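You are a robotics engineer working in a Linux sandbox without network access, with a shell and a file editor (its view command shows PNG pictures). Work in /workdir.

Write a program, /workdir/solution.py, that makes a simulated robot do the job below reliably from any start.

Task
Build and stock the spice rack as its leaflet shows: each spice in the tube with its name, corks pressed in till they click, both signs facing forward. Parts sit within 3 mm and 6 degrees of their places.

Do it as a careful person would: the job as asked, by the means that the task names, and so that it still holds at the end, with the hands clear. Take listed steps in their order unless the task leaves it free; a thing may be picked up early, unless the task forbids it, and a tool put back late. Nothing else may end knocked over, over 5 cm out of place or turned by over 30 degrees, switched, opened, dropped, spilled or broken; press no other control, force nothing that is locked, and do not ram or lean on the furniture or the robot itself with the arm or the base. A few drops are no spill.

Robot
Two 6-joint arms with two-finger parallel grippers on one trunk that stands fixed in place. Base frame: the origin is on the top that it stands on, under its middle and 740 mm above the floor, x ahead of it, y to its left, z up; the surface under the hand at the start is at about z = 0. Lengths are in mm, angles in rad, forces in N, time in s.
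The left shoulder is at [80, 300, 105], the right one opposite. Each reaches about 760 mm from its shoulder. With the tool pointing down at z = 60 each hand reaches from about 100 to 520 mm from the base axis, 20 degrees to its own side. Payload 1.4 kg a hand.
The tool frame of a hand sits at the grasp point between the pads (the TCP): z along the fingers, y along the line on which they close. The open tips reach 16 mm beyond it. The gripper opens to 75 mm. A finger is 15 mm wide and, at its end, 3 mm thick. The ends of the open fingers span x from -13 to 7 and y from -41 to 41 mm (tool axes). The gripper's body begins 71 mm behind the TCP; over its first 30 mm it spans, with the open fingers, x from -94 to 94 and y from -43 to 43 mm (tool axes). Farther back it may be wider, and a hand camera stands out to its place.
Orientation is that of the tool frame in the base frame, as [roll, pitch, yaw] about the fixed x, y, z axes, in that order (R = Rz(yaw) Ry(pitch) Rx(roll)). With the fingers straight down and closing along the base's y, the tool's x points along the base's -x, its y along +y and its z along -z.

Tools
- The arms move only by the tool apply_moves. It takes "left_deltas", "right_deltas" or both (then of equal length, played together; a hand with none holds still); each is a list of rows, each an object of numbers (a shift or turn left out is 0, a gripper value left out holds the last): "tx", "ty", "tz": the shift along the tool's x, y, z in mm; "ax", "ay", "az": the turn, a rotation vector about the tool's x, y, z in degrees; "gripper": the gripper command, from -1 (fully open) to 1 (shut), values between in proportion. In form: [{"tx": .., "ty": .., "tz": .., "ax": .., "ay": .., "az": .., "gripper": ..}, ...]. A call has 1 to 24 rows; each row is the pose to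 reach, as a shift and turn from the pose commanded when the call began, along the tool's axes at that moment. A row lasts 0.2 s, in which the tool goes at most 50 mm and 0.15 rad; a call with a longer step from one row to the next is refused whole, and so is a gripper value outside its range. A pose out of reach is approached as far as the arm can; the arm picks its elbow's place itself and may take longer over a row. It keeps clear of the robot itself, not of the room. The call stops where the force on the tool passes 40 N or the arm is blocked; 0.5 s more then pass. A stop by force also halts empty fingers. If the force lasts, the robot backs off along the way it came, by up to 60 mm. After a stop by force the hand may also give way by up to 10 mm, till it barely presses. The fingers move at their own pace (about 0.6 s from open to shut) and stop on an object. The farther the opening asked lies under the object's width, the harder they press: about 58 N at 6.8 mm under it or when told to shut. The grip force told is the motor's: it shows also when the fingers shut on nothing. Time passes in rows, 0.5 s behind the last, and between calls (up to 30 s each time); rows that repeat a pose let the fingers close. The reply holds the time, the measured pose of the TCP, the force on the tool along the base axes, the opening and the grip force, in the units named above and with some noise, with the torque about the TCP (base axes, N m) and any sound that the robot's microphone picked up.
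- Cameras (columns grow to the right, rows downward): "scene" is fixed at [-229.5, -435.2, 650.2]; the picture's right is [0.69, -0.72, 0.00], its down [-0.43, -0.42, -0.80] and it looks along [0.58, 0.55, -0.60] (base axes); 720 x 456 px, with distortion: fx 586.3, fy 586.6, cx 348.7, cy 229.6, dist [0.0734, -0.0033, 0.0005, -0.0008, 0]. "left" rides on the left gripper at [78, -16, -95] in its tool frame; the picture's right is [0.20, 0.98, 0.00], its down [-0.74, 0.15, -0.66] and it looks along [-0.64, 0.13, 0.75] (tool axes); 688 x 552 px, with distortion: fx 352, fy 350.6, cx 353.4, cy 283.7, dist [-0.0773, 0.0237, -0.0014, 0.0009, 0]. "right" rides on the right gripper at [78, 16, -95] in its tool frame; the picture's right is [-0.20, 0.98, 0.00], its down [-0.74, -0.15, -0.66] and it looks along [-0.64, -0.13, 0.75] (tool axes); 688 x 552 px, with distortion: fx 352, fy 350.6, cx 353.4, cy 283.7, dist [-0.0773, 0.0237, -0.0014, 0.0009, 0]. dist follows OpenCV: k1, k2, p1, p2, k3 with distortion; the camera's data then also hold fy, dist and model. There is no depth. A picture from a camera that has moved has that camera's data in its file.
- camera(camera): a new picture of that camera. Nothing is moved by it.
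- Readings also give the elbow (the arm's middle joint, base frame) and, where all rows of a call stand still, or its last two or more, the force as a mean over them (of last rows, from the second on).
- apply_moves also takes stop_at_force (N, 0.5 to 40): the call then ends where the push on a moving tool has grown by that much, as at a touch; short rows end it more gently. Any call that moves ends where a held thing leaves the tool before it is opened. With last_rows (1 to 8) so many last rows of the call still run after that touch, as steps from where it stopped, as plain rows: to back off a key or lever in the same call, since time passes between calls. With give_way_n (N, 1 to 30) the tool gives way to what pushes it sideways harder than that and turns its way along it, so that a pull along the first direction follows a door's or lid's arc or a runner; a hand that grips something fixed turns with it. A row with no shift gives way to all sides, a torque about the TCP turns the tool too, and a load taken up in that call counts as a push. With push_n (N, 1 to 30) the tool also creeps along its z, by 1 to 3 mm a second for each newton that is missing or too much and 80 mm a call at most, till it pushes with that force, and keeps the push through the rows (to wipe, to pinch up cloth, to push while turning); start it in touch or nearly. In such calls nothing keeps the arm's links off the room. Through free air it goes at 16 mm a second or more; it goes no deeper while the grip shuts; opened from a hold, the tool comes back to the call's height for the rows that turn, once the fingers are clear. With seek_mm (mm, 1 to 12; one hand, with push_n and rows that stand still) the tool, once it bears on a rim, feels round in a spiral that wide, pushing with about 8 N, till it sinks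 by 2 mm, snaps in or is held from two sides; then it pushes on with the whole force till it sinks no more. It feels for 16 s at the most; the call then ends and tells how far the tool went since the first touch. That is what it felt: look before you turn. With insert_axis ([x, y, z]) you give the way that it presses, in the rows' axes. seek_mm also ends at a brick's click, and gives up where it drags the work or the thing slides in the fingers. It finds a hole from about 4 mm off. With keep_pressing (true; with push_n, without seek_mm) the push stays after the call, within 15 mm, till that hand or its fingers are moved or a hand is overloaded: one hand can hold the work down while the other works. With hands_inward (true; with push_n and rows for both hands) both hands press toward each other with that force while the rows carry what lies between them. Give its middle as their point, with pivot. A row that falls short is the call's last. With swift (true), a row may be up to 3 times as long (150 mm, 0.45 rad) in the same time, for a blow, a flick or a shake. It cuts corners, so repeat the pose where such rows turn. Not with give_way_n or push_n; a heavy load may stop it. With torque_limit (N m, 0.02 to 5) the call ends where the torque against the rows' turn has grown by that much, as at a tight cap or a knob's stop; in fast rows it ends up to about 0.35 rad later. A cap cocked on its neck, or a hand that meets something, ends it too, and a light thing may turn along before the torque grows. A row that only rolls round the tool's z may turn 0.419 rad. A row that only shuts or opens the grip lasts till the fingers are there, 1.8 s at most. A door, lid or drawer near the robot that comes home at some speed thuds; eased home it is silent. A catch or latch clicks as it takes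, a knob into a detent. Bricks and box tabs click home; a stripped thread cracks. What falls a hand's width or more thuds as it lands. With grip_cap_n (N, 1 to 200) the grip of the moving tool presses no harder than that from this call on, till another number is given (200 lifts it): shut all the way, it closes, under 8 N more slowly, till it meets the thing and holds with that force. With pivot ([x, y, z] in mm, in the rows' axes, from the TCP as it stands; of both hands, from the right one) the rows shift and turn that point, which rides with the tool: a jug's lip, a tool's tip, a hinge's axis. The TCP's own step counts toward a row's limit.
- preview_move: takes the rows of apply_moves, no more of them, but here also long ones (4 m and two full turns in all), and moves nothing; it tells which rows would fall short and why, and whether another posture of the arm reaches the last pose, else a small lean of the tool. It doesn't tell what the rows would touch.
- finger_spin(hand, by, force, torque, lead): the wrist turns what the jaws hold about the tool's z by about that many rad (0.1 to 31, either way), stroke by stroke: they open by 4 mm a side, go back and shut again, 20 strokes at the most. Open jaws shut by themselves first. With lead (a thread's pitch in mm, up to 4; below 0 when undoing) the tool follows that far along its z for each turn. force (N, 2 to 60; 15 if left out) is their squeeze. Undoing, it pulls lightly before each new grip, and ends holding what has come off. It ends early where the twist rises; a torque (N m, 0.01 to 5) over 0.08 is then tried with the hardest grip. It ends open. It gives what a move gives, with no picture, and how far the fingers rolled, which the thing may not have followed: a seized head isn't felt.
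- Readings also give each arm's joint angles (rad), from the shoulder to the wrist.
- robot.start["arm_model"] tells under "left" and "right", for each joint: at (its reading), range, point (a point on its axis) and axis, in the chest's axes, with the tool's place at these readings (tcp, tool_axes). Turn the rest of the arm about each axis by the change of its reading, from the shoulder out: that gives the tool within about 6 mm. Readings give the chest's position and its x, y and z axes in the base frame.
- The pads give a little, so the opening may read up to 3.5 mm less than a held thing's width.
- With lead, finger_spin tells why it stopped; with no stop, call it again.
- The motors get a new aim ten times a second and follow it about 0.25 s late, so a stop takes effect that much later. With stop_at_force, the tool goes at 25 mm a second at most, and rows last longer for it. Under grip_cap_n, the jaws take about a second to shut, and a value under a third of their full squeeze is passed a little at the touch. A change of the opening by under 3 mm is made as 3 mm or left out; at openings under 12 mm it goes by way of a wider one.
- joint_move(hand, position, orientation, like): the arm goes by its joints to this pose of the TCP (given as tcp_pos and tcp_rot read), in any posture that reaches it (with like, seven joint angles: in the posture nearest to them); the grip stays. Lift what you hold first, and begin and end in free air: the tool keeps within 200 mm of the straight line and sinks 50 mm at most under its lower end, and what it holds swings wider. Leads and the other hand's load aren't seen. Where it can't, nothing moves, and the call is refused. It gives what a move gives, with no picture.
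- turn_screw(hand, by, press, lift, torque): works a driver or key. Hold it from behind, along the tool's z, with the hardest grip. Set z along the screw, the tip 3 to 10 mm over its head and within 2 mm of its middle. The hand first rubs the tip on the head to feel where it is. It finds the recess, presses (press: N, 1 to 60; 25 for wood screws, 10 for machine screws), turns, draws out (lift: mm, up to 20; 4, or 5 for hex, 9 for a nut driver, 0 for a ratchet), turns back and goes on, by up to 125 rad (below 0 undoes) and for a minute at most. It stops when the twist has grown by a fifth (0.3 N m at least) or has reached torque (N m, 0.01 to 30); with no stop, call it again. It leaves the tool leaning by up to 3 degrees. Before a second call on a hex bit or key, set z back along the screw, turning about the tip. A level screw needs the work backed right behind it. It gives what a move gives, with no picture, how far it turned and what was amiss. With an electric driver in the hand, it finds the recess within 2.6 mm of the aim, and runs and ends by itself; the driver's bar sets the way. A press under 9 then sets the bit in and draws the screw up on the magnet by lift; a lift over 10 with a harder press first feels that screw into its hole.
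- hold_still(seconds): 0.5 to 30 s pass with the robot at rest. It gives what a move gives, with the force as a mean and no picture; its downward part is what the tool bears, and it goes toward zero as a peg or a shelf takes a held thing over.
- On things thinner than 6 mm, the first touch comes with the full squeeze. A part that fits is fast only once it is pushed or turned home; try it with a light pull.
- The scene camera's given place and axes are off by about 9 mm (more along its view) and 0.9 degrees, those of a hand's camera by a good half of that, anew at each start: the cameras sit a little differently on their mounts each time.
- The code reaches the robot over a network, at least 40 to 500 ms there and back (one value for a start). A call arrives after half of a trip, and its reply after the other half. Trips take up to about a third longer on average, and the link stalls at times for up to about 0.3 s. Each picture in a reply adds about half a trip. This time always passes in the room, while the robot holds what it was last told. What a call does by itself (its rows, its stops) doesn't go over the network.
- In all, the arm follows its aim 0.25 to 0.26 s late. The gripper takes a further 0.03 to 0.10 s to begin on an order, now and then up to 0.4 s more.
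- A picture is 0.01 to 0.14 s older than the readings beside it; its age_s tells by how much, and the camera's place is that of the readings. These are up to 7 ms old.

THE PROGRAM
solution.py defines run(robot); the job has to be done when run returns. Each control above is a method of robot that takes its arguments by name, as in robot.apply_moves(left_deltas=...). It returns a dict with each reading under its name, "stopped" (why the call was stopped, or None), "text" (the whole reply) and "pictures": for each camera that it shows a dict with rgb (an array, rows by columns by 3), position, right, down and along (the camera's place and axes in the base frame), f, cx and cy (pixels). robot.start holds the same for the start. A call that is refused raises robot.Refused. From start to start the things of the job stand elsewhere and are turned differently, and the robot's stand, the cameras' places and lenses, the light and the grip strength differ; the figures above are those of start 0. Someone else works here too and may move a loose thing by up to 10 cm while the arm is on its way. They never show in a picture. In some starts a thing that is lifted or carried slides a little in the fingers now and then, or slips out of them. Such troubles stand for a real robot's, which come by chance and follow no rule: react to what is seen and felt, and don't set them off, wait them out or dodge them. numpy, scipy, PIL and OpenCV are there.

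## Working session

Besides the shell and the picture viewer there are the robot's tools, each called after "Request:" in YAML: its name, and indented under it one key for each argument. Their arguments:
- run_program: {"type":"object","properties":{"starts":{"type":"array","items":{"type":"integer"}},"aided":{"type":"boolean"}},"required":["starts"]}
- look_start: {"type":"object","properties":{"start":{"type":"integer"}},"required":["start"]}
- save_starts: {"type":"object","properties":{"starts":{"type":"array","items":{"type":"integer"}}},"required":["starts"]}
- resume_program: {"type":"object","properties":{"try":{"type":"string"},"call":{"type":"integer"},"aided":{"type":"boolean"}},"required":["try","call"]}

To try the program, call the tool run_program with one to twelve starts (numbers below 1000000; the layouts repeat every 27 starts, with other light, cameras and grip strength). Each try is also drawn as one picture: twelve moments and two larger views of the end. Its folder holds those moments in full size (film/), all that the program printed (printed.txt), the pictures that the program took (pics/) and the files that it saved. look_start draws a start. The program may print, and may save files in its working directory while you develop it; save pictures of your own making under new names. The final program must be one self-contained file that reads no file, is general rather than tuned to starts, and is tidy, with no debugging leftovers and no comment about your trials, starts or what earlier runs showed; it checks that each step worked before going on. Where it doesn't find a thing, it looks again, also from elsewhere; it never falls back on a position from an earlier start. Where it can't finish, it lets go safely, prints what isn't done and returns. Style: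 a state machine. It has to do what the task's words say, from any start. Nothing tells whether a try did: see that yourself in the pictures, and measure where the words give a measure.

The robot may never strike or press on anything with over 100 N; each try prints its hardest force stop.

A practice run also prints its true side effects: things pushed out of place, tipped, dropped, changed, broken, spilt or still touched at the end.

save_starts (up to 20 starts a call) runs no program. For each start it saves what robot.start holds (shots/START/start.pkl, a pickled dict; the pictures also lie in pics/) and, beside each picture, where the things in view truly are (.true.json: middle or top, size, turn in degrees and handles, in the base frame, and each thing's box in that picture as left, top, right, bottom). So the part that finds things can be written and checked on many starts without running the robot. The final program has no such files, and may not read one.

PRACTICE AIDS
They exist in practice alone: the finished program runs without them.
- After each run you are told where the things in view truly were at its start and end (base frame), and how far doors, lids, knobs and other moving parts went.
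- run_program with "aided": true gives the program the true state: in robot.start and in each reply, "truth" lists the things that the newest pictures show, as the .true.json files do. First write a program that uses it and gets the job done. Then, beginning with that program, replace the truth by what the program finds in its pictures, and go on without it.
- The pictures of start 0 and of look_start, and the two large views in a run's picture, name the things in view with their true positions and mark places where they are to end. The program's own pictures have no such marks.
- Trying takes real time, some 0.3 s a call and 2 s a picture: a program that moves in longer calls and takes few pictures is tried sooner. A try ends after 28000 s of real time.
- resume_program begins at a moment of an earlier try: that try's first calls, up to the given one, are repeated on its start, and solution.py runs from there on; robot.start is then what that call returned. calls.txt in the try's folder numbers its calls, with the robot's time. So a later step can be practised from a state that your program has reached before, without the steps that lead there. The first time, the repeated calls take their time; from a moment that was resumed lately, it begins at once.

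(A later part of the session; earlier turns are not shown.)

Request:
run_program:
  starts: [216,219,228,230,100,103,149,153,138,141,97,128]
  aided: true

```text
start 216: the program ran to its end; ended at 2003 s after 629 calls; force stops 0; side effects: none; picture: runs/040_start216/film.png
truly, at the start (base frame, mm): rack base middle [405.0, 62.0, 11.0], turned -81.0 degrees; top rail middle [188.0, 114.0, 6.0], turned 159.0 degrees; rack upright middle [339.0, -115.0, 42.0], turned -82.0 degrees; rack upright middle [346.0, -171.0, 42.0], turned -82.0 degrees; red-labelled tube middle [369.0, 361.0, 53.0], turned 61.0 degrees; long cinnamon bark middle [436.0, 243.0, 45.0], turned -89.0 degrees; blue-labelled tube middle [435.0, 303.0, 58.0], turned -89.0 degrees; vanilla pod bundle middle [346.0, 242.0, 47.0], turned -89.0 degrees; green-labelled tube middle [124.0, 221.0, 53.0], turned -127.0 degrees; lemongrass stalk middle [256.0, 241.0, 47.0], turned -89.0 degrees; header sign middle [416.0, -133.0, 90.0], turned -82.0 degrees; price sign middle [276.0, -152.0, 23.0], turned -82.0 degrees; cork stopper middle [218.0, -3.0, 13.0], turned -83.0 degrees; cork stopper middle [133.0, -118.0, 13.0], turned -126.0 degrees; cork stopper middle [144.0, -56.0, 13.0], turned -90.0 degrees; iron bridge middle [410.0, -315.0, 27.0], turned -90.0 degrees
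truly, at the end (base frame, mm): rack base middle [405.0, 62.0, 11.0], turned -81.0 degrees; top rail middle [405.0, 63.0, 76.0], turned 99.0 degrees; rack upright middle [391.0, 152.0, 46.0], turned -81.0 degrees; rack upright middle [419.0, -26.0, 46.0], turned -81.0 degrees; red-labelled tube middle [398.0, 114.0, 63.0], turned 23.0 degrees; long cinnamon bark middle [399.0, 114.0, 54.0], turned -111.0 degrees; blue-labelled tube middle [405.0, 63.0, 63.0], turned -123.0 degrees; vanilla pod bundle middle [408.0, 62.0, 56.0], turned -109.0 degrees; green-labelled tube middle [413.0, 11.0, 63.0], turned 167.0 degrees; lemongrass stalk middle [414.0, 11.0, 56.0], turned -140.0 degrees; header sign middle [415.0, -133.0, 90.0], turned -82.0 degrees; price sign middle [276.0, -152.0, 23.0], turned -82.0 degrees; cork stopper middle [398.0, 114.0, 117.0], turned -60.0 degrees; cork stopper middle [133.0, -118.0, 13.0], turned -126.0 degrees; cork stopper middle [405.0, 63.0, 117.0], turned -82.0 degrees; napkin middle [128.0, 517.0, 17.0], its own corners [[145.0, 559.0, 1.0], [205.0, 531.0, 13.0], [173.0, 482.0, 10.0], [17.0, 543.0, 1.0]], 30% lying open
cork of the blue tube: not found
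cork of the blue tube: found
cork of the green tube: not found
cork of the green tube: not found
cork of the green tube: not found
cork of the green tube: not found
left upright: in place
right upright: in place
top rail: in place
red tube: in place
blue tube: in place
green tube: in place
cinnamon: in place
vanilla: in place
lemongrass: in place
cork of the green tube: found
cork of the red tube: in place
REACH: the cork of the blue tube isn't where it was
cork of the blue tube: found
REACH: the cork of the green tube isn't where it was
cork of the green tube: not found
cork of the green tube: found
cork of the blue tube: in place
REACH: the cork of the green tube isn't where it was
cork of the green tube: found
REACH: the cork of the green tube isn't where it was
Not done: cork of the green tube, price sign, header sign

start 219: the program ran to its end; ended at 1837 s after 586 calls; force stops 0; side effects: none; picture: runs/040_start219/film.png
truly, at the start (base frame, mm): rack base middle [383.0, 358.0, 11.0], turned -99.0 degrees; top rail middle [227.0, 361.0, 6.0], turned -90.0 degrees; rack upright middle [377.0, 193.0, 42.0], turned -90.0 degrees; rack upright middle [377.0, 137.0, 42.0], turned -90.0 degrees; red-labelled tube middle [307.0, 669.0, 53.0], turned -18.0 degrees; long cinnamon bark middle [427.0, 549.0, 45.0], turned -90.0 degrees; blue-labelled tube middle [122.0, 507.0, 53.0], turned -133.0 degrees; vanilla pod bundle middle [337.0, 549.0, 47.0], turned -90.0 degrees; green-labelled tube middle [178.0, 535.0, 53.0], turned -1.0 degrees; lemongrass stalk middle [247.0, 549.0, 47.0], turned -90.0 degrees; header sign middle [451.0, 165.0, 90.0], turned -90.0 degrees; price sign middle [310.0, 165.0, 23.0], turned -90.0 degrees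; cork stopper middle [236.0, 202.0, 13.0], turned 108.0 degrees; steel crank middle [367.0, -381.0, 9.0], turned -90.0 degrees; walnut mill box middle [402.0, -210.0, 67.0], turned -90.0 degrees; card stand middle [382.0, 165.0, 20.0], turned -90.0 degrees
truly, at the end (base frame, mm): rack base middle [383.0, 358.0, 11.0], turned -99.0 degrees; top rail middle [383.0, 359.0, 76.0], turned -99.0 degrees; rack upright middle [369.0, 269.0, 46.0], turned -99.0 degrees; rack upright middle [396.0, 447.0, 46.0], turned -99.0 degrees; red-labelled tube middle [391.0, 410.0, 63.0], turned -58.0 degrees; long cinnamon bark middle [390.0, 409.0, 54.0], turned -101.0 degrees; blue-labelled tube middle [383.0, 358.0, 63.0], turned -171.0 degrees; vanilla pod bundle middle [384.0, 358.0, 56.0], turned -130.0 degrees; green-labelled tube middle [375.0, 307.0, 63.0], turned -56.0 degrees; lemongrass stalk middle [373.0, 309.0, 56.0], turned -129.0 degrees; header sign middle [419.0, 352.0, 95.0], turned -99.0 degrees; price sign middle [349.0, 364.0, 28.0], turned -99.0 degrees; cork stopper middle [391.0, 410.0, 117.0], turned 143.0 degrees; cork stopper middle [383.0, 358.0, 117.0], turned 76.0 degrees; cork stopper middle [375.0, 307.0, 117.0], turned 166.0 degrees; steel crank middle [367.0, -381.0, 9.0], turned -90.0 degrees
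cork of the green tube: found
left upright: in place
right upright: in place
top rail: in place
red tube: in place
blue tube: in place
green tube: in place
cinnamon: in place
vanilla: in place
lemongrass: in place
cork of the red tube: in place
cork of the blue tube: in place
cork of the green tube: in place
price sign: in place
header sign: in place
The spice rack is built and stocked.

start 228: the program ran to its end; ended at 1903 s after 606 calls; force stops 0; side effects: none; picture: runs/040_start228/film.png
truly, at the start (base frame, mm): rack base middle [384.0, 72.0, 11.0], turned -92.0 degrees; top rail middle [251.0, 81.0, 6.0], turned -86.0 degrees; rack upright middle [332.0, -103.0, 42.0], turned -101.0 degrees; rack upright middle [321.0, -157.0, 42.0], turned -101.0 degrees; red-labelled tube middle [275.0, 364.0, 53.0], turned 173.0 degrees; long cinnamon bark middle [417.0, 238.0, 45.0], turned -92.0 degrees; blue-labelled tube middle [119.0, 164.0, 53.0], turned 117.0 degrees; vanilla pod bundle middle [327.0, 241.0, 47.0], turned -92.0 degrees; green-labelled tube middle [181.0, 145.0, 53.0], turned -138.0 degrees; lemongrass stalk middle [237.0, 244.0, 47.0], turned -92.0 degrees; header sign middle [399.0, -145.0, 90.0], turned -101.0 degrees; price sign middle [261.0, -117.0, 23.0], turned -101.0 degrees; cork stopper middle [178.0, -89.0, 13.0], turned -26.0 degrees; cork stopper middle [153.0, 39.0, 13.0], turned -115.0 degrees; cork stopper middle [169.0, -178.0, 13.0], turned -7.0 degrees; iron bridge middle [410.0, -315.0, 27.0], turned -90.0 degrees
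truly, at the end (base frame, mm): rack base middle [384.0, 72.0, 11.0], turned -91.0 degrees; top rail middle [383.0, 73.0, 76.0], turned -91.0 degrees; rack upright middle [386.0, 163.0, 46.0], turned -91.0 degrees; rack upright middle [381.0, -17.0, 46.0], turned -91.0 degrees; red-labelled tube middle [385.0, 125.0, 63.0], turned 127.0 degrees; long cinnamon bark middle [384.0, 125.0, 54.0], turned -119.0 degrees; blue-labelled tube middle [384.0, 73.0, 63.0], turned 114.0 degrees; vanilla pod bundle middle [382.0, 74.0, 56.0], turned -119.0 degrees; green-labelled tube middle [382.0, 21.0, 63.0], turned -155.0 degrees; lemongrass stalk middle [383.0, 20.0, 56.0], turned -164.0 degrees; header sign middle [420.0, 70.0, 95.0], turned -91.0 degrees; price sign middle [349.0, 72.0, 28.0], turned -91.0 degrees; cork stopper middle [382.0, 21.0, 117.0], turned -12.0 degrees; cork stopper middle [385.0, 125.0, 117.0], turned -101.0 degrees; cork stopper middle [384.0, 73.0, 117.0], turned 23.0 degrees; napkin middle [128.0, 517.0, 17.0], its own corners [[145.0, 559.0, 1.0], [205.0, 531.0, 13.0], [173.0, 482.0, 10.0], [17.0, 543.0, 1.0]], 30% lying open
cork of the blue tube: found
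cork of the green tube: not found
cork of the green tube: found
left upright: in place
right upright: in place
top rail: in place
red tube: in place
blue tube: in place
green tube: in place
cinnamon: in place
vanilla: in place
lemongrass: in place
REACH: the cork of the red tube isn't where it was
cork of the red tube: found
cork of the blue tube: in place
cork of the green tube: in place
cork of the red tube: in place
price sign: in place
header sign: in place
The spice rack is built and stocked.

start 230: the program ran to its end; ended at 1735 s after 568 calls; force stops 0; side effects: none; picture: runs/040_start230/film.png
truly, at the start (base frame, mm): rack base middle [388.0, 279.0, 11.0], turned -91.0 degrees; top rail middle [260.0, 263.0, 6.0], turned -70.0 degrees; rack upright middle [377.0, 93.0, 42.0], turned -90.0 degrees; rack upright middle [377.0, 37.0, 42.0], turned -90.0 degrees; red-labelled tube middle [100.0, 451.0, 53.0], turned -113.0 degrees; long cinnamon bark middle [416.0, 439.0, 45.0], turned -92.0 degrees; blue-labelled tube middle [456.0, 561.0, 53.0], turned -114.0 degrees; vanilla pod bundle middle [326.0, 442.0, 47.0], turned -92.0 degrees; green-labelled tube middle [337.0, 564.0, 53.0], turned -92.0 degrees; lemongrass stalk middle [236.0, 444.0, 47.0], turned -92.0 degrees; header sign middle [451.0, 65.0, 90.0], turned -90.0 degrees; price sign middle [310.0, 65.0, 23.0], turned -90.0 degrees; cork stopper middle [139.0, 146.0, 13.0], turned 176.0 degrees; cork stopper middle [211.0, -60.0, 13.0], turned 136.0 degrees; cork stopper middle [109.0, 34.0, 13.0], turned 32.0 degrees; walnut mill box middle [402.0, -310.0, 67.0], turned -90.0 degrees
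truly, at the end (base frame, mm): rack base middle [387.0, 278.0, 11.0], turned -91.0 degrees; top rail middle [387.0, 279.0, 76.0], turned -92.0 degrees; rack upright middle [385.0, 188.0, 46.0], turned -91.0 degrees; rack upright middle [389.0, 369.0, 46.0], turned -91.0 degrees; red-labelled tube middle [389.0, 330.0, 63.0], turned 128.0 degrees; long cinnamon bark middle [388.0, 331.0, 54.0], turned -105.0 degrees; blue-labelled tube middle [387.0, 278.0, 63.0], turned -145.0 degrees; vanilla pod bundle middle [387.0, 276.0, 56.0], turned -121.0 degrees; green-labelled tube middle [386.0, 227.0, 63.0], turned -155.0 degrees; lemongrass stalk middle [386.0, 227.0, 56.0], turned -154.0 degrees; header sign middle [424.0, 279.0, 95.0], turned -91.0 degrees; price sign middle [353.0, 279.0, 28.0], turned -91.0 degrees; cork stopper middle [386.0, 227.0, 117.0], turned 130.0 degrees; cork stopper middle [389.0, 330.0, 117.0], turned -105.0 degrees; cork stopper middle [387.0, 278.0, 117.0], turned 135.0 degrees; filling stand middle [327.0, 473.0, 9.0], turned -92.0 degrees
left upright: in place
right upright: in place
top rail: in place
red tube: in place
blue tube: in place
green tube: in place
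cinnamon: in place
vanilla: in place
lemongrass: in place
cork of the red tube: in place
cork of the blue tube: in place
cork of the green tube: in place
price sign: in place
REACH: the header sign isn't where it was
header sign: found
header sign: in place
The spice rack is built and stocked.

start 100: the program ran to its end; ended at 1871 s after 599 calls; force stops 0; side effects: none; picture: runs/040_start100/film.png
truly, at the start (base frame, mm): rack base middle [387.0, 83.0, 11.0], turned 82.0 degrees; top rail middle [256.0, 76.0, 6.0], turned -87.0 degrees; rack upright middle [326.0, -95.0, 42.0], turned -96.0 degrees; rack upright middle [320.0, -151.0, 42.0], turned -96.0 degrees; red-labelled tube middle [351.0, 353.0, 53.0], turned -7.0 degrees; long cinnamon bark middle [427.0, 249.0, 45.0], turned -90.0 degrees; blue-labelled tube middle [118.0, 130.0, 53.0], turned 66.0 degrees; vanilla pod bundle middle [337.0, 249.0, 47.0], turned -90.0 degrees; green-labelled tube middle [179.0, 68.0, 53.0], turned 142.0 degrees; lemongrass stalk middle [247.0, 249.0, 47.0], turned -90.0 degrees; header sign middle [396.0, -131.0, 90.0], turned -96.0 degrees; price sign middle [256.0, -116.0, 23.0], turned -96.0 degrees; cork stopper middle [119.0, 56.0, 13.0], turned -20.0 degrees; cork stopper middle [152.0, -69.0, 13.0], turned -133.0 degrees; cork stopper middle [20.0, -95.0, 13.0], turned -89.0 degrees; iron bridge middle [410.0, -315.0, 27.0], turned -90.0 degrees
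truly, at the end (base frame, mm): rack base middle [343.0, 102.0, 11.0], turned -87.0 degrees; top rail middle [343.0, 102.0, 76.0], turned -87.0 degrees; rack upright middle [339.0, 192.0, 46.0], turned -87.0 degrees; rack upright middle [347.0, 13.0, 46.0], turned -87.0 degrees; red-labelled tube middle [340.0, 155.0, 63.0], turned -49.0 degrees; long cinnamon bark middle [340.0, 155.0, 54.0], turned -101.0 degrees; blue-labelled tube middle [342.0, 103.0, 63.0], turned 69.0 degrees; vanilla pod bundle middle [342.0, 103.0, 56.0], turned -131.0 degrees; green-labelled tube middle [346.0, 51.0, 63.0], turned 159.0 degrees; lemongrass stalk middle [345.0, 51.0, 56.0], turned -147.0 degrees; header sign middle [379.0, 103.0, 95.0], turned -87.0 degrees; price sign middle [308.0, 101.0, 28.0], turned -87.0 degrees; cork stopper middle [342.0, 103.0, 117.0], turned -2.0 degrees; cork stopper middle [340.0, 155.0, 117.0], turned -100.0 degrees; cork stopper middle [346.0, 51.0, 117.0], turned -176.0 degrees; napkin middle [128.0, 517.0, 17.0], its own corners [[145.0, 559.0, 1.0], [205.0, 531.0, 13.0], [173.0, 482.0, 10.0], [17.0, 543.0, 1.0]], 30% lying open
left upright: in place
right upright: in place
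top rail: in place
red tube: in place
blue tube: in place
green tube: in place
cinnamon: in place
vanilla: in place
lemongrass: in place
cork of the red tube: in place
cork of the blue tube: in place
cork of the green tube: in place
price sign: in place
header sign: in place
The spice rack is built and stocked.

start 103: the program ran to its end; ended at 1730 s after 556 calls; force stops 0; side effects: none; picture: runs/040_start103/film.png
truly, at the start (base frame, mm): rack base middle [400.0, 137.0, 11.0], turned -86.0 degrees; top rail middle [289.0, 112.0, 6.0], turned -91.0 degrees; rack upright middle [357.0, -76.0, 42.0], turned -92.0 degrees; rack upright middle [355.0, -132.0, 42.0], turned -92.0 degrees; red-labelled tube middle [204.0, 414.0, 53.0], turned 149.0 degrees; long cinnamon bark middle [435.0, 290.0, 45.0], turned -89.0 degrees; blue-labelled tube middle [363.0, 410.0, 53.0], turned -93.0 degrees; vanilla pod bundle middle [345.0, 289.0, 47.0], turned -89.0 degrees; green-labelled tube middle [150.0, 213.0, 53.0], turned -156.0 degrees; lemongrass stalk middle [255.0, 288.0, 47.0], turned -89.0 degrees; header sign middle [430.0, -107.0, 90.0], turned -92.0 degrees; price sign middle [289.0, -102.0, 23.0], turned -92.0 degrees; cork stopper middle [218.0, 148.0, 13.0], turned 60.0 degrees; cork stopper middle [137.0, -198.0, 13.0], turned -159.0 degrees; cork stopper middle [203.0, -146.0, 13.0], turned -134.0 degrees; iron bridge middle [410.0, -265.0, 27.0], turned -90.0 degrees
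truly, at the end (base frame, mm): rack base middle [399.0, 137.0, 11.0], turned -86.0 degrees; top rail middle [399.0, 136.0, 76.0], turned -87.0 degrees; rack upright middle [394.0, 226.0, 46.0], turned -86.0 degrees; rack upright middle [405.0, 46.0, 46.0], turned -86.0 degrees; red-labelled tube middle [396.0, 188.0, 63.0], turned 62.0 degrees; long cinnamon bark middle [395.0, 188.0, 54.0], turned -102.0 degrees; blue-labelled tube middle [398.0, 137.0, 63.0], turned -135.0 degrees; vanilla pod bundle middle [397.0, 137.0, 56.0], turned -116.0 degrees; green-labelled tube middle [401.0, 85.0, 63.0], turned 161.0 degrees; lemongrass stalk middle [401.0, 85.0, 56.0], turned -146.0 degrees; header sign middle [435.0, 139.0, 95.0], turned -86.0 degrees; price sign middle [363.0, 133.0, 28.0], turned -86.0 degrees; cork stopper middle [401.0, 85.0, 117.0], turned 34.0 degrees; cork stopper middle [396.0, 188.0, 117.0], turned -65.0 degrees; cork stopper middle [398.0, 137.0, 117.0], turned -69.0 degrees; napkin middle [128.0, 567.0, 17.0], its own corners [[145.0, 609.0, 1.0], [205.0, 581.0, 13.0], [173.0, 532.0, 10.0], [17.0, 593.0, 1.0]], 30% lying open
left upright: in place
right upright: in place
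top rail: in place
red tube: in place
blue tube: in place
green tube: in place
cinnamon: in place
vanilla: in place
lemongrass: in place
cork of the red tube: in place
cork of the blue tube: in place
cork of the green tube: in place
price sign: in place
header sign: in place
The spice rack is built and stocked.

start 149: the program ran to its end; ended at 1914 s after 605 calls; force stops 0; side effects: none; picture: runs/040_start149/film.png
truly, at the start (base frame, mm): rack base middle [388.0, 279.0, 11.0], turned -91.0 degrees; top rail middle [260.0, 263.0, 6.0], turned -70.0 degrees; rack upright middle [377.0, 93.0, 42.0], turned -90.0 degrees; rack upright middle [377.0, 37.0, 42.0], turned -90.0 degrees; red-labelled tube middle [100.0, 451.0, 53.0], turned -113.0 degrees; long cinnamon bark middle [416.0, 439.0, 45.0], turned -92.0 degrees; blue-labelled tube middle [456.0, 561.0, 53.0], turned -114.0 degrees; vanilla pod bundle middle [326.0, 442.0, 47.0], turned -92.0 degrees; green-labelled tube middle [337.0, 564.0, 53.0], turned -92.0 degrees; lemongrass stalk middle [236.0, 444.0, 47.0], turned -92.0 degrees; header sign middle [451.0, 65.0, 90.0], turned -90.0 degrees; price sign middle [310.0, 65.0, 23.0], turned -90.0 degrees; cork stopper middle [139.0, 146.0, 13.0], turned 176.0 degrees; cork stopper middle [211.0, -60.0, 13.0], turned 136.0 degrees; cork stopper middle [109.0, 34.0, 13.0], turned 32.0 degrees; walnut mill box middle [402.0, -310.0, 67.0], turned -90.0 degrees
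truly, at the end (base frame, mm): rack base middle [387.0, 279.0, 11.0], turned -91.0 degrees; top rail middle [387.0, 279.0, 76.0], turned -91.0 degrees; rack upright middle [385.0, 188.0, 46.0], turned -91.0 degrees; rack upright middle [389.0, 369.0, 46.0], turned -91.0 degrees; red-labelled tube middle [388.0, 331.0, 63.0], turned 126.0 degrees; long cinnamon bark middle [388.0, 330.0, 54.0], turned -106.0 degrees; blue-labelled tube middle [387.0, 278.0, 63.0], turned -145.0 degrees; vanilla pod bundle middle [387.0, 278.0, 56.0], turned -121.0 degrees; green-labelled tube middle [386.0, 226.0, 63.0], turned -154.0 degrees; lemongrass stalk middle [385.0, 228.0, 56.0], turned -152.0 degrees; header sign middle [424.0, 278.0, 95.0], turned -91.0 degrees; price sign middle [352.0, 279.0, 28.0], turned -91.0 degrees; cork stopper middle [386.0, 226.0, 117.0], turned 145.0 degrees; cork stopper middle [388.0, 331.0, 117.0], turned -149.0 degrees; cork stopper middle [387.0, 278.0, 117.0], turned 136.0 degrees; filling stand middle [327.0, 473.0, 9.0], turned -92.0 degrees
left upright: in place
right upright: in place
top rail: in place
red tube: in place
blue tube: in place
green tube: in place
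cinnamon: in place
vanilla: in place
lemongrass: in place
cork of the red tube: in place
cork of the blue tube: in place
cork of the green tube: in place
price sign: in place
header sign: in place
The spice rack is built and stocked.

start 153: the program ran to its end; ended at 1721 s after 537 calls; force stops 0; side effects: none; picture: runs/040_start153/film.png
truly, at the start (base frame, mm): rack base middle [393.0, 361.0, 11.0], turned -93.0 degrees; top rail middle [284.0, 376.0, 6.0], turned -88.0 degrees; rack upright middle [371.0, 187.0, 42.0], turned -95.0 degrees; rack upright middle [366.0, 131.0, 42.0], turned -95.0 degrees; red-labelled tube middle [147.0, 425.0, 53.0], turned -5.0 degrees; long cinnamon bark middle [427.0, 549.0, 45.0], turned -90.0 degrees; blue-labelled tube middle [203.0, 438.0, 53.0], turned 170.0 degrees; vanilla pod bundle middle [337.0, 549.0, 47.0], turned -90.0 degrees; green-labelled tube middle [83.0, 597.0, 53.0], turned -119.0 degrees; lemongrass stalk middle [247.0, 549.0, 47.0], turned -90.0 degrees; header sign middle [442.0, 153.0, 90.0], turned -95.0 degrees; price sign middle [302.0, 165.0, 23.0], turned -95.0 degrees; cork stopper middle [217.0, 103.0, 13.0], turned -101.0 degrees; cork stopper middle [164.0, 555.0, 13.0], turned -160.0 degrees; cork stopper middle [206.0, 280.0, 13.0], turned 160.0 degrees; steel crank middle [367.0, -381.0, 9.0], turned -90.0 degrees
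truly, at the end (base frame, mm): rack base middle [393.0, 361.0, 11.0], turned -92.0 degrees; top rail middle [393.0, 361.0, 76.0], turned 87.0 degrees; rack upright middle [397.0, 451.0, 46.0], turned -93.0 degrees; rack upright middle [389.0, 271.0, 46.0], turned -93.0 degrees; red-labelled tube middle [395.0, 413.0, 63.0], turned 8.0 degrees; long cinnamon bark middle [394.0, 412.0, 54.0], turned -106.0 degrees; blue-labelled tube middle [393.0, 361.0, 63.0], turned 108.0 degrees; vanilla pod bundle middle [392.0, 360.0, 56.0], turned -123.0 degrees; green-labelled tube middle [390.0, 309.0, 63.0], turned 149.0 degrees; lemongrass stalk middle [390.0, 309.0, 56.0], turned -138.0 degrees; header sign middle [429.0, 359.0, 95.0], turned -92.0 degrees; price sign middle [358.0, 362.0, 28.0], turned -92.0 degrees; cork stopper middle [390.0, 309.0, 117.0], turned 1.0 degrees; cork stopper middle [395.0, 413.0, 117.0], turned -176.0 degrees; cork stopper middle [393.0, 361.0, 117.0], turned -174.0 degrees; filling stand middle [337.0, 580.0, 9.0], turned -90.0 degrees
left upright: in place
right upright: in place
top rail: in place
red tube: in place
blue tube: in place
green tube: in place
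cinnamon: in place
vanilla: in place
lemongrass: in place
cork of the red tube: in place
cork of the blue tube: in place
cork of the green tube: in place
price sign: in place
header sign: in place
The spice rack is built and stocked.

start 138: the program ran to its end; ended at 2024 s after 619 calls; force stops 0; side effects: none; picture: runs/040_start138/film.png
truly, at the start (base frame, mm): rack base middle [383.0, 358.0, 11.0], turned -99.0 degrees; top rail middle [227.0, 361.0, 6.0], turned -90.0 degrees; rack upright middle [377.0, 193.0, 42.0], turned -90.0 degrees; rack upright middle [377.0, 137.0, 42.0], turned -90.0 degrees; red-labelled tube middle [307.0, 669.0, 53.0], turned -18.0 degrees; long cinnamon bark middle [427.0, 549.0, 45.0], turned -90.0 degrees; blue-labelled tube middle [122.0, 507.0, 53.0], turned -133.0 degrees; vanilla pod bundle middle [337.0, 549.0, 47.0], turned -90.0 degrees; green-labelled tube middle [178.0, 535.0, 53.0], turned -1.0 degrees; lemongrass stalk middle [247.0, 549.0, 47.0], turned -90.0 degrees; header sign middle [451.0, 165.0, 90.0], turned -90.0 degrees; price sign middle [310.0, 165.0, 23.0], turned -90.0 degrees; cork stopper middle [236.0, 202.0, 13.0], turned 108.0 degrees; cork stopper middle [218.0, 83.0, 13.0], turned -20.0 degrees; steel crank middle [367.0, -381.0, 9.0], turned -90.0 degrees; walnut mill box middle [402.0, -210.0, 67.0], turned -90.0 degrees
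truly, at the end (base frame, mm): rack base middle [383.0, 358.0, 11.0], turned -99.0 degrees; top rail middle [383.0, 358.0, 76.0], turned -99.0 degrees; rack upright middle [369.0, 269.0, 46.0], turned -99.0 degrees; rack upright middle [397.0, 447.0, 46.0], turned -99.0 degrees; red-labelled tube middle [391.0, 409.0, 63.0], turned -57.0 degrees; long cinnamon bark middle [391.0, 408.0, 54.0], turned -99.0 degrees; blue-labelled tube middle [384.0, 358.0, 63.0], turned -171.0 degrees; vanilla pod bundle middle [384.0, 357.0, 56.0], turned -128.0 degrees; green-labelled tube middle [376.0, 306.0, 63.0], turned -55.0 degrees; lemongrass stalk middle [375.0, 306.0, 56.0], turned -129.0 degrees; header sign middle [419.0, 353.0, 95.0], turned -99.0 degrees; price sign middle [349.0, 363.0, 28.0], turned -99.0 degrees; cork stopper middle [391.0, 409.0, 117.0], turned 143.0 degrees; cork stopper middle [384.0, 358.0, 117.0], turned 62.0 degrees; cork stopper middle [376.0, 306.0, 117.0], turned 165.0 degrees; steel crank middle [367.0, -381.0, 9.0], turned -90.0 degrees
cork of the green tube: found
left upright: in place
right upright: in place
top rail: in place
red tube: in place
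blue tube: in place
green tube: in place
cinnamon: in place
vanilla: in place
lemongrass: in place
cork of the red tube: in place
cork of the blue tube: in place
cork of the green tube: in place
price sign: in place
REACH: the header sign has been moved
header sign: found
header sign: in place
The spice rack is built and stocked.

start 141: the program ran to its end; ended at 1714 s after 558 calls; force stops 0; side effects: none; picture: runs/040_start141/film.png
truly, at the start (base frame, mm): rack base middle [376.0, 388.0, 11.0], turned -107.0 degrees; top rail middle [203.0, 378.0, 6.0], turned -55.0 degrees; rack upright middle [375.0, 204.0, 42.0], turned -91.0 degrees; rack upright middle [374.0, 148.0, 42.0], turned -91.0 degrees; red-labelled tube middle [92.0, 531.0, 53.0], turned 87.0 degrees; long cinnamon bark middle [409.0, 561.0, 45.0], turned -93.0 degrees; blue-labelled tube middle [338.0, 670.0, 53.0], turned -169.0 degrees; vanilla pod bundle middle [319.0, 566.0, 47.0], turned -93.0 degrees; green-labelled tube middle [78.0, 459.0, 53.0], turned -144.0 degrees; lemongrass stalk middle [229.0, 571.0, 47.0], turned -93.0 degrees; header sign middle [448.0, 174.0, 90.0], turned -91.0 degrees; cork stopper middle [234.0, 122.0, 13.0], turned 118.0 degrees; cork stopper middle [122.0, 93.0, 13.0], turned -150.0 degrees; cork stopper middle [102.0, 172.0, 13.0], turned 105.0 degrees; steel crank middle [367.0, -381.0, 9.0], turned -90.0 degrees; walnut mill box middle [402.0, -210.0, 67.0], turned -90.0 degrees
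truly, at the end (base frame, mm): rack base middle [376.0, 389.0, 11.0], turned -106.0 degrees; top rail middle [376.0, 388.0, 76.0], turned 73.0 degrees; rack upright middle [350.0, 303.0, 46.0], turned -106.0 degrees; rack upright middle [402.0, 475.0, 46.0], turned -107.0 degrees; red-labelled tube middle [392.0, 438.0, 63.0], turned 27.0 degrees; long cinnamon bark middle [391.0, 439.0, 54.0], turned -105.0 degrees; blue-labelled tube middle [377.0, 388.0, 63.0], turned 159.0 degrees; vanilla pod bundle middle [377.0, 388.0, 56.0], turned -122.0 degrees; green-labelled tube middle [362.0, 338.0, 63.0], turned 111.0 degrees; lemongrass stalk middle [360.0, 339.0, 56.0], turned -150.0 degrees; header sign middle [412.0, 379.0, 95.0], turned -106.0 degrees; price sign middle [342.0, 399.0, 28.0], turned -107.0 degrees; cork stopper middle [377.0, 388.0, 117.0], turned -139.0 degrees; cork stopper middle [392.0, 438.0, 117.0], turned -75.0 degrees; cork stopper middle [362.0, 338.0, 117.0], turned 179.0 degrees; filling stand middle [320.0, 597.0, 9.0], turned -93.0 degrees
left upright: in place
right upright: in place
top rail: in place
red tube: in place
blue tube: in place
green tube: in place
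cinnamon: in place
vanilla: in place
lemongrass: in place
cork of the red tube: in place
cork of the blue tube: in place
cork of the green tube: in place
price sign: in place
header sign: in place
The spice rack is built and stocked.

start 97: the program ran to its end; ended at 1790 s after 618 calls; force stops 0; side effects: none; picture: runs/040_start97/film.png
truly, at the start (base frame, mm): rack base middle [358.0, 416.0, 11.0], turned -93.0 degrees; top rail middle [130.0, 438.0, 6.0], turned 170.0 degrees; rack upright middle [327.0, 243.0, 42.0], turned -90.0 degrees; rack upright middle [327.0, 187.0, 42.0], turned -90.0 degrees; red-labelled tube middle [214.0, 709.0, 53.0], turned -53.0 degrees; long cinnamon bark middle [377.0, 599.0, 45.0], turned -90.0 degrees; blue-labelled tube middle [120.0, 609.0, 53.0], turned 42.0 degrees; vanilla pod bundle middle [287.0, 599.0, 47.0], turned -90.0 degrees; green-labelled tube middle [125.0, 673.0, 53.0], turned -178.0 degrees; lemongrass stalk middle [197.0, 599.0, 47.0], turned -90.0 degrees; header sign middle [401.0, 215.0, 90.0], turned -90.0 degrees; price sign middle [260.0, 215.0, 23.0], turned -90.0 degrees; cork stopper middle [174.0, 213.0, 13.0], turned 47.0 degrees; cork stopper middle [116.0, 100.0, 13.0], turned 14.0 degrees; cork stopper middle [132.0, 349.0, 13.0], turned 50.0 degrees; ring burr middle [397.0, -295.0, 10.0], turned -55.0 degrees
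truly, at the end (base frame, mm): rack base middle [359.0, 415.0, 11.0], turned -93.0 degrees; top rail middle [358.0, 415.0, 76.0], turned -93.0 degrees; rack upright middle [353.0, 325.0, 46.0], turned -93.0 degrees; rack upright middle [364.0, 505.0, 46.0], turned -93.0 degrees; red-labelled tube middle [362.0, 467.0, 63.0], turned -102.0 degrees; long cinnamon bark middle [360.0, 466.0, 54.0], turned -105.0 degrees; blue-labelled tube middle [359.0, 415.0, 63.0], turned -7.0 degrees; vanilla pod bundle middle [358.0, 414.0, 56.0], turned -123.0 degrees; green-labelled tube middle [355.0, 363.0, 63.0], turned 120.0 degrees; lemongrass stalk middle [357.0, 363.0, 56.0], turned -136.0 degrees; header sign middle [395.0, 414.0, 95.0], turned -93.0 degrees; price sign middle [323.0, 417.0, 28.0], turned -93.0 degrees; cork stopper middle [355.0, 363.0, 117.0], turned -135.0 degrees; cork stopper middle [359.0, 415.0, 117.0], turned -154.0 degrees; cork stopper middle [362.0, 467.0, 117.0], turned -147.0 degrees; filling stand middle [287.0, 630.0, 9.0], turned -90.0 degrees
left upright: in place
right upright: in place
top rail: in place
red tube: in place
blue tube: in place
green tube: in place
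cinnamon: in place
vanilla: in place
lemongrass: in place
GRASP: the left arm didn't get through: it fell short
RECOVER: the left arm didn't get through: it fell short
cork of the red tube: in place
cork of the blue tube: in place
cork of the green tube: in place
GRASP: the left arm didn't get through: it fell short
GRASP: the left arm didn't get through: it fell short
price sign: in place
header sign: in place
The spice rack is built and stocked.

start 128: the program ran to its end; ended at 3543 s after 1024 calls; force stops 0; side effects: rack sign is still touched; picture: runs/040_start128/film.png
truly, at the start (base frame, mm): rack base middle [377.0, 279.0, 11.0], turned -86.0 degrees; top rail middle [250.0, 290.0, 6.0], turned -96.0 degrees; rack upright middle [365.0, 106.0, 42.0], turned -97.0 degrees; rack upright middle [358.0, 51.0, 42.0], turned -97.0 degrees; red-labelled tube middle [365.0, 560.0, 53.0], turned 8.0 degrees; long cinnamon bark middle [427.0, 449.0, 45.0], turned -90.0 degrees; blue-labelled tube middle [139.0, 495.0, 53.0], turned -12.0 degrees; vanilla pod bundle middle [337.0, 449.0, 47.0], turned -90.0 degrees; green-labelled tube middle [175.0, 435.0, 53.0], turned 106.0 degrees; lemongrass stalk middle [247.0, 449.0, 47.0], turned -90.0 degrees; header sign middle [435.0, 69.0, 90.0], turned -97.0 degrees; price sign middle [295.0, 87.0, 23.0], turned -97.0 degrees; cork stopper middle [353.0, -46.0, 13.0], turned -149.0 degrees; cork stopper middle [544.0, 1.0, 13.0], turned -1.0 degrees; cork stopper middle [130.0, 190.0, 13.0], turned -52.0 degrees; walnut mill box middle [402.0, -310.0, 67.0], turned -90.0 degrees
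truly, at the end (base frame, mm): rack base middle [375.0, 277.0, 11.0], turned -87.0 degrees; top rail middle [375.0, 278.0, 76.0], turned 93.0 degrees; rack upright middle [381.0, 188.0, 46.0], turned -87.0 degrees; blue-labelled tube middle [375.0, 278.0, 63.0], turned -98.0 degrees; green-labelled tube middle [378.0, 226.0, 63.0], turned 5.0 degrees; header sign middle [409.0, 260.0, 108.0], turned -85.0 degrees; price sign middle [341.0, 275.0, 28.0], turned -87.0 degrees; cork stopper middle [375.0, 278.0, 117.0], turned 156.0 degrees; cork stopper middle [378.0, 226.0, 117.0], turned 4.0 degrees; rack leaflet middle [619.0, 289.0, 133.0], turned -86.0 degrees; card stand middle [366.0, 78.0, 20.0], turned -97.0 degrees; filling stand middle [337.0, 480.0, 9.0], turned -90.0 degrees; steel crank middle [367.0, -481.0, 9.0], turned -90.0 degrees; walnut mill box middle [402.0, -310.0, 67.0], turned -90.0 degrees; ring burr middle [447.0, -445.0, 10.0], turned -55.0 degrees; brass bush middle [465.0, -80.0, 18.0], turned -90.0 degrees
cork of the green tube: found
left upright: in place
right upright: in place
top rail: in place
red tube: in place
blue tube: in place
green tube: in place
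cinnamon: in place
vanilla: in place
lemongrass: in place
cork of the red tube: in place
cork of the blue tube: in place
cork of the green tube: in place
price sign: in place
GRASP: the header sign has been moved
AIM: something is in the left arm's way
AIM: something is in the left arm's way
AIM: something is in the left arm's way
SET_DOWN: something is in the left arm's way
AIM: something is in the left arm's way
AIM: something is in the left arm's way
AIM: something is in the left arm's way
AIM: something is in the left arm's way
AIM: something is in the left arm's way
AIM: something is in the left arm's way
ABORT dev limit
```

```bash
cd /workdir && wc -l lib/*.py && ls runs | grep 040
```

```text
   220 lib/10_geometry.py
    68 lib/20_hand.py
   149 lib/30_shapes.py
   219 lib/40_vision.py
   195 lib/50_calibrate.py
   235 lib/60_parts.py
   193 lib/65_find.py
   193 lib/70_arm.py
   314 lib/75_bench.py
   435 lib/80_plan.py
   604 lib/90_job.py
  2825 total
040_start100
040_start103
040_start128
040_start138
040_start141
040_start149
040_start153
040_start216
040_start219
040_start228
040_start230
040_start97
```

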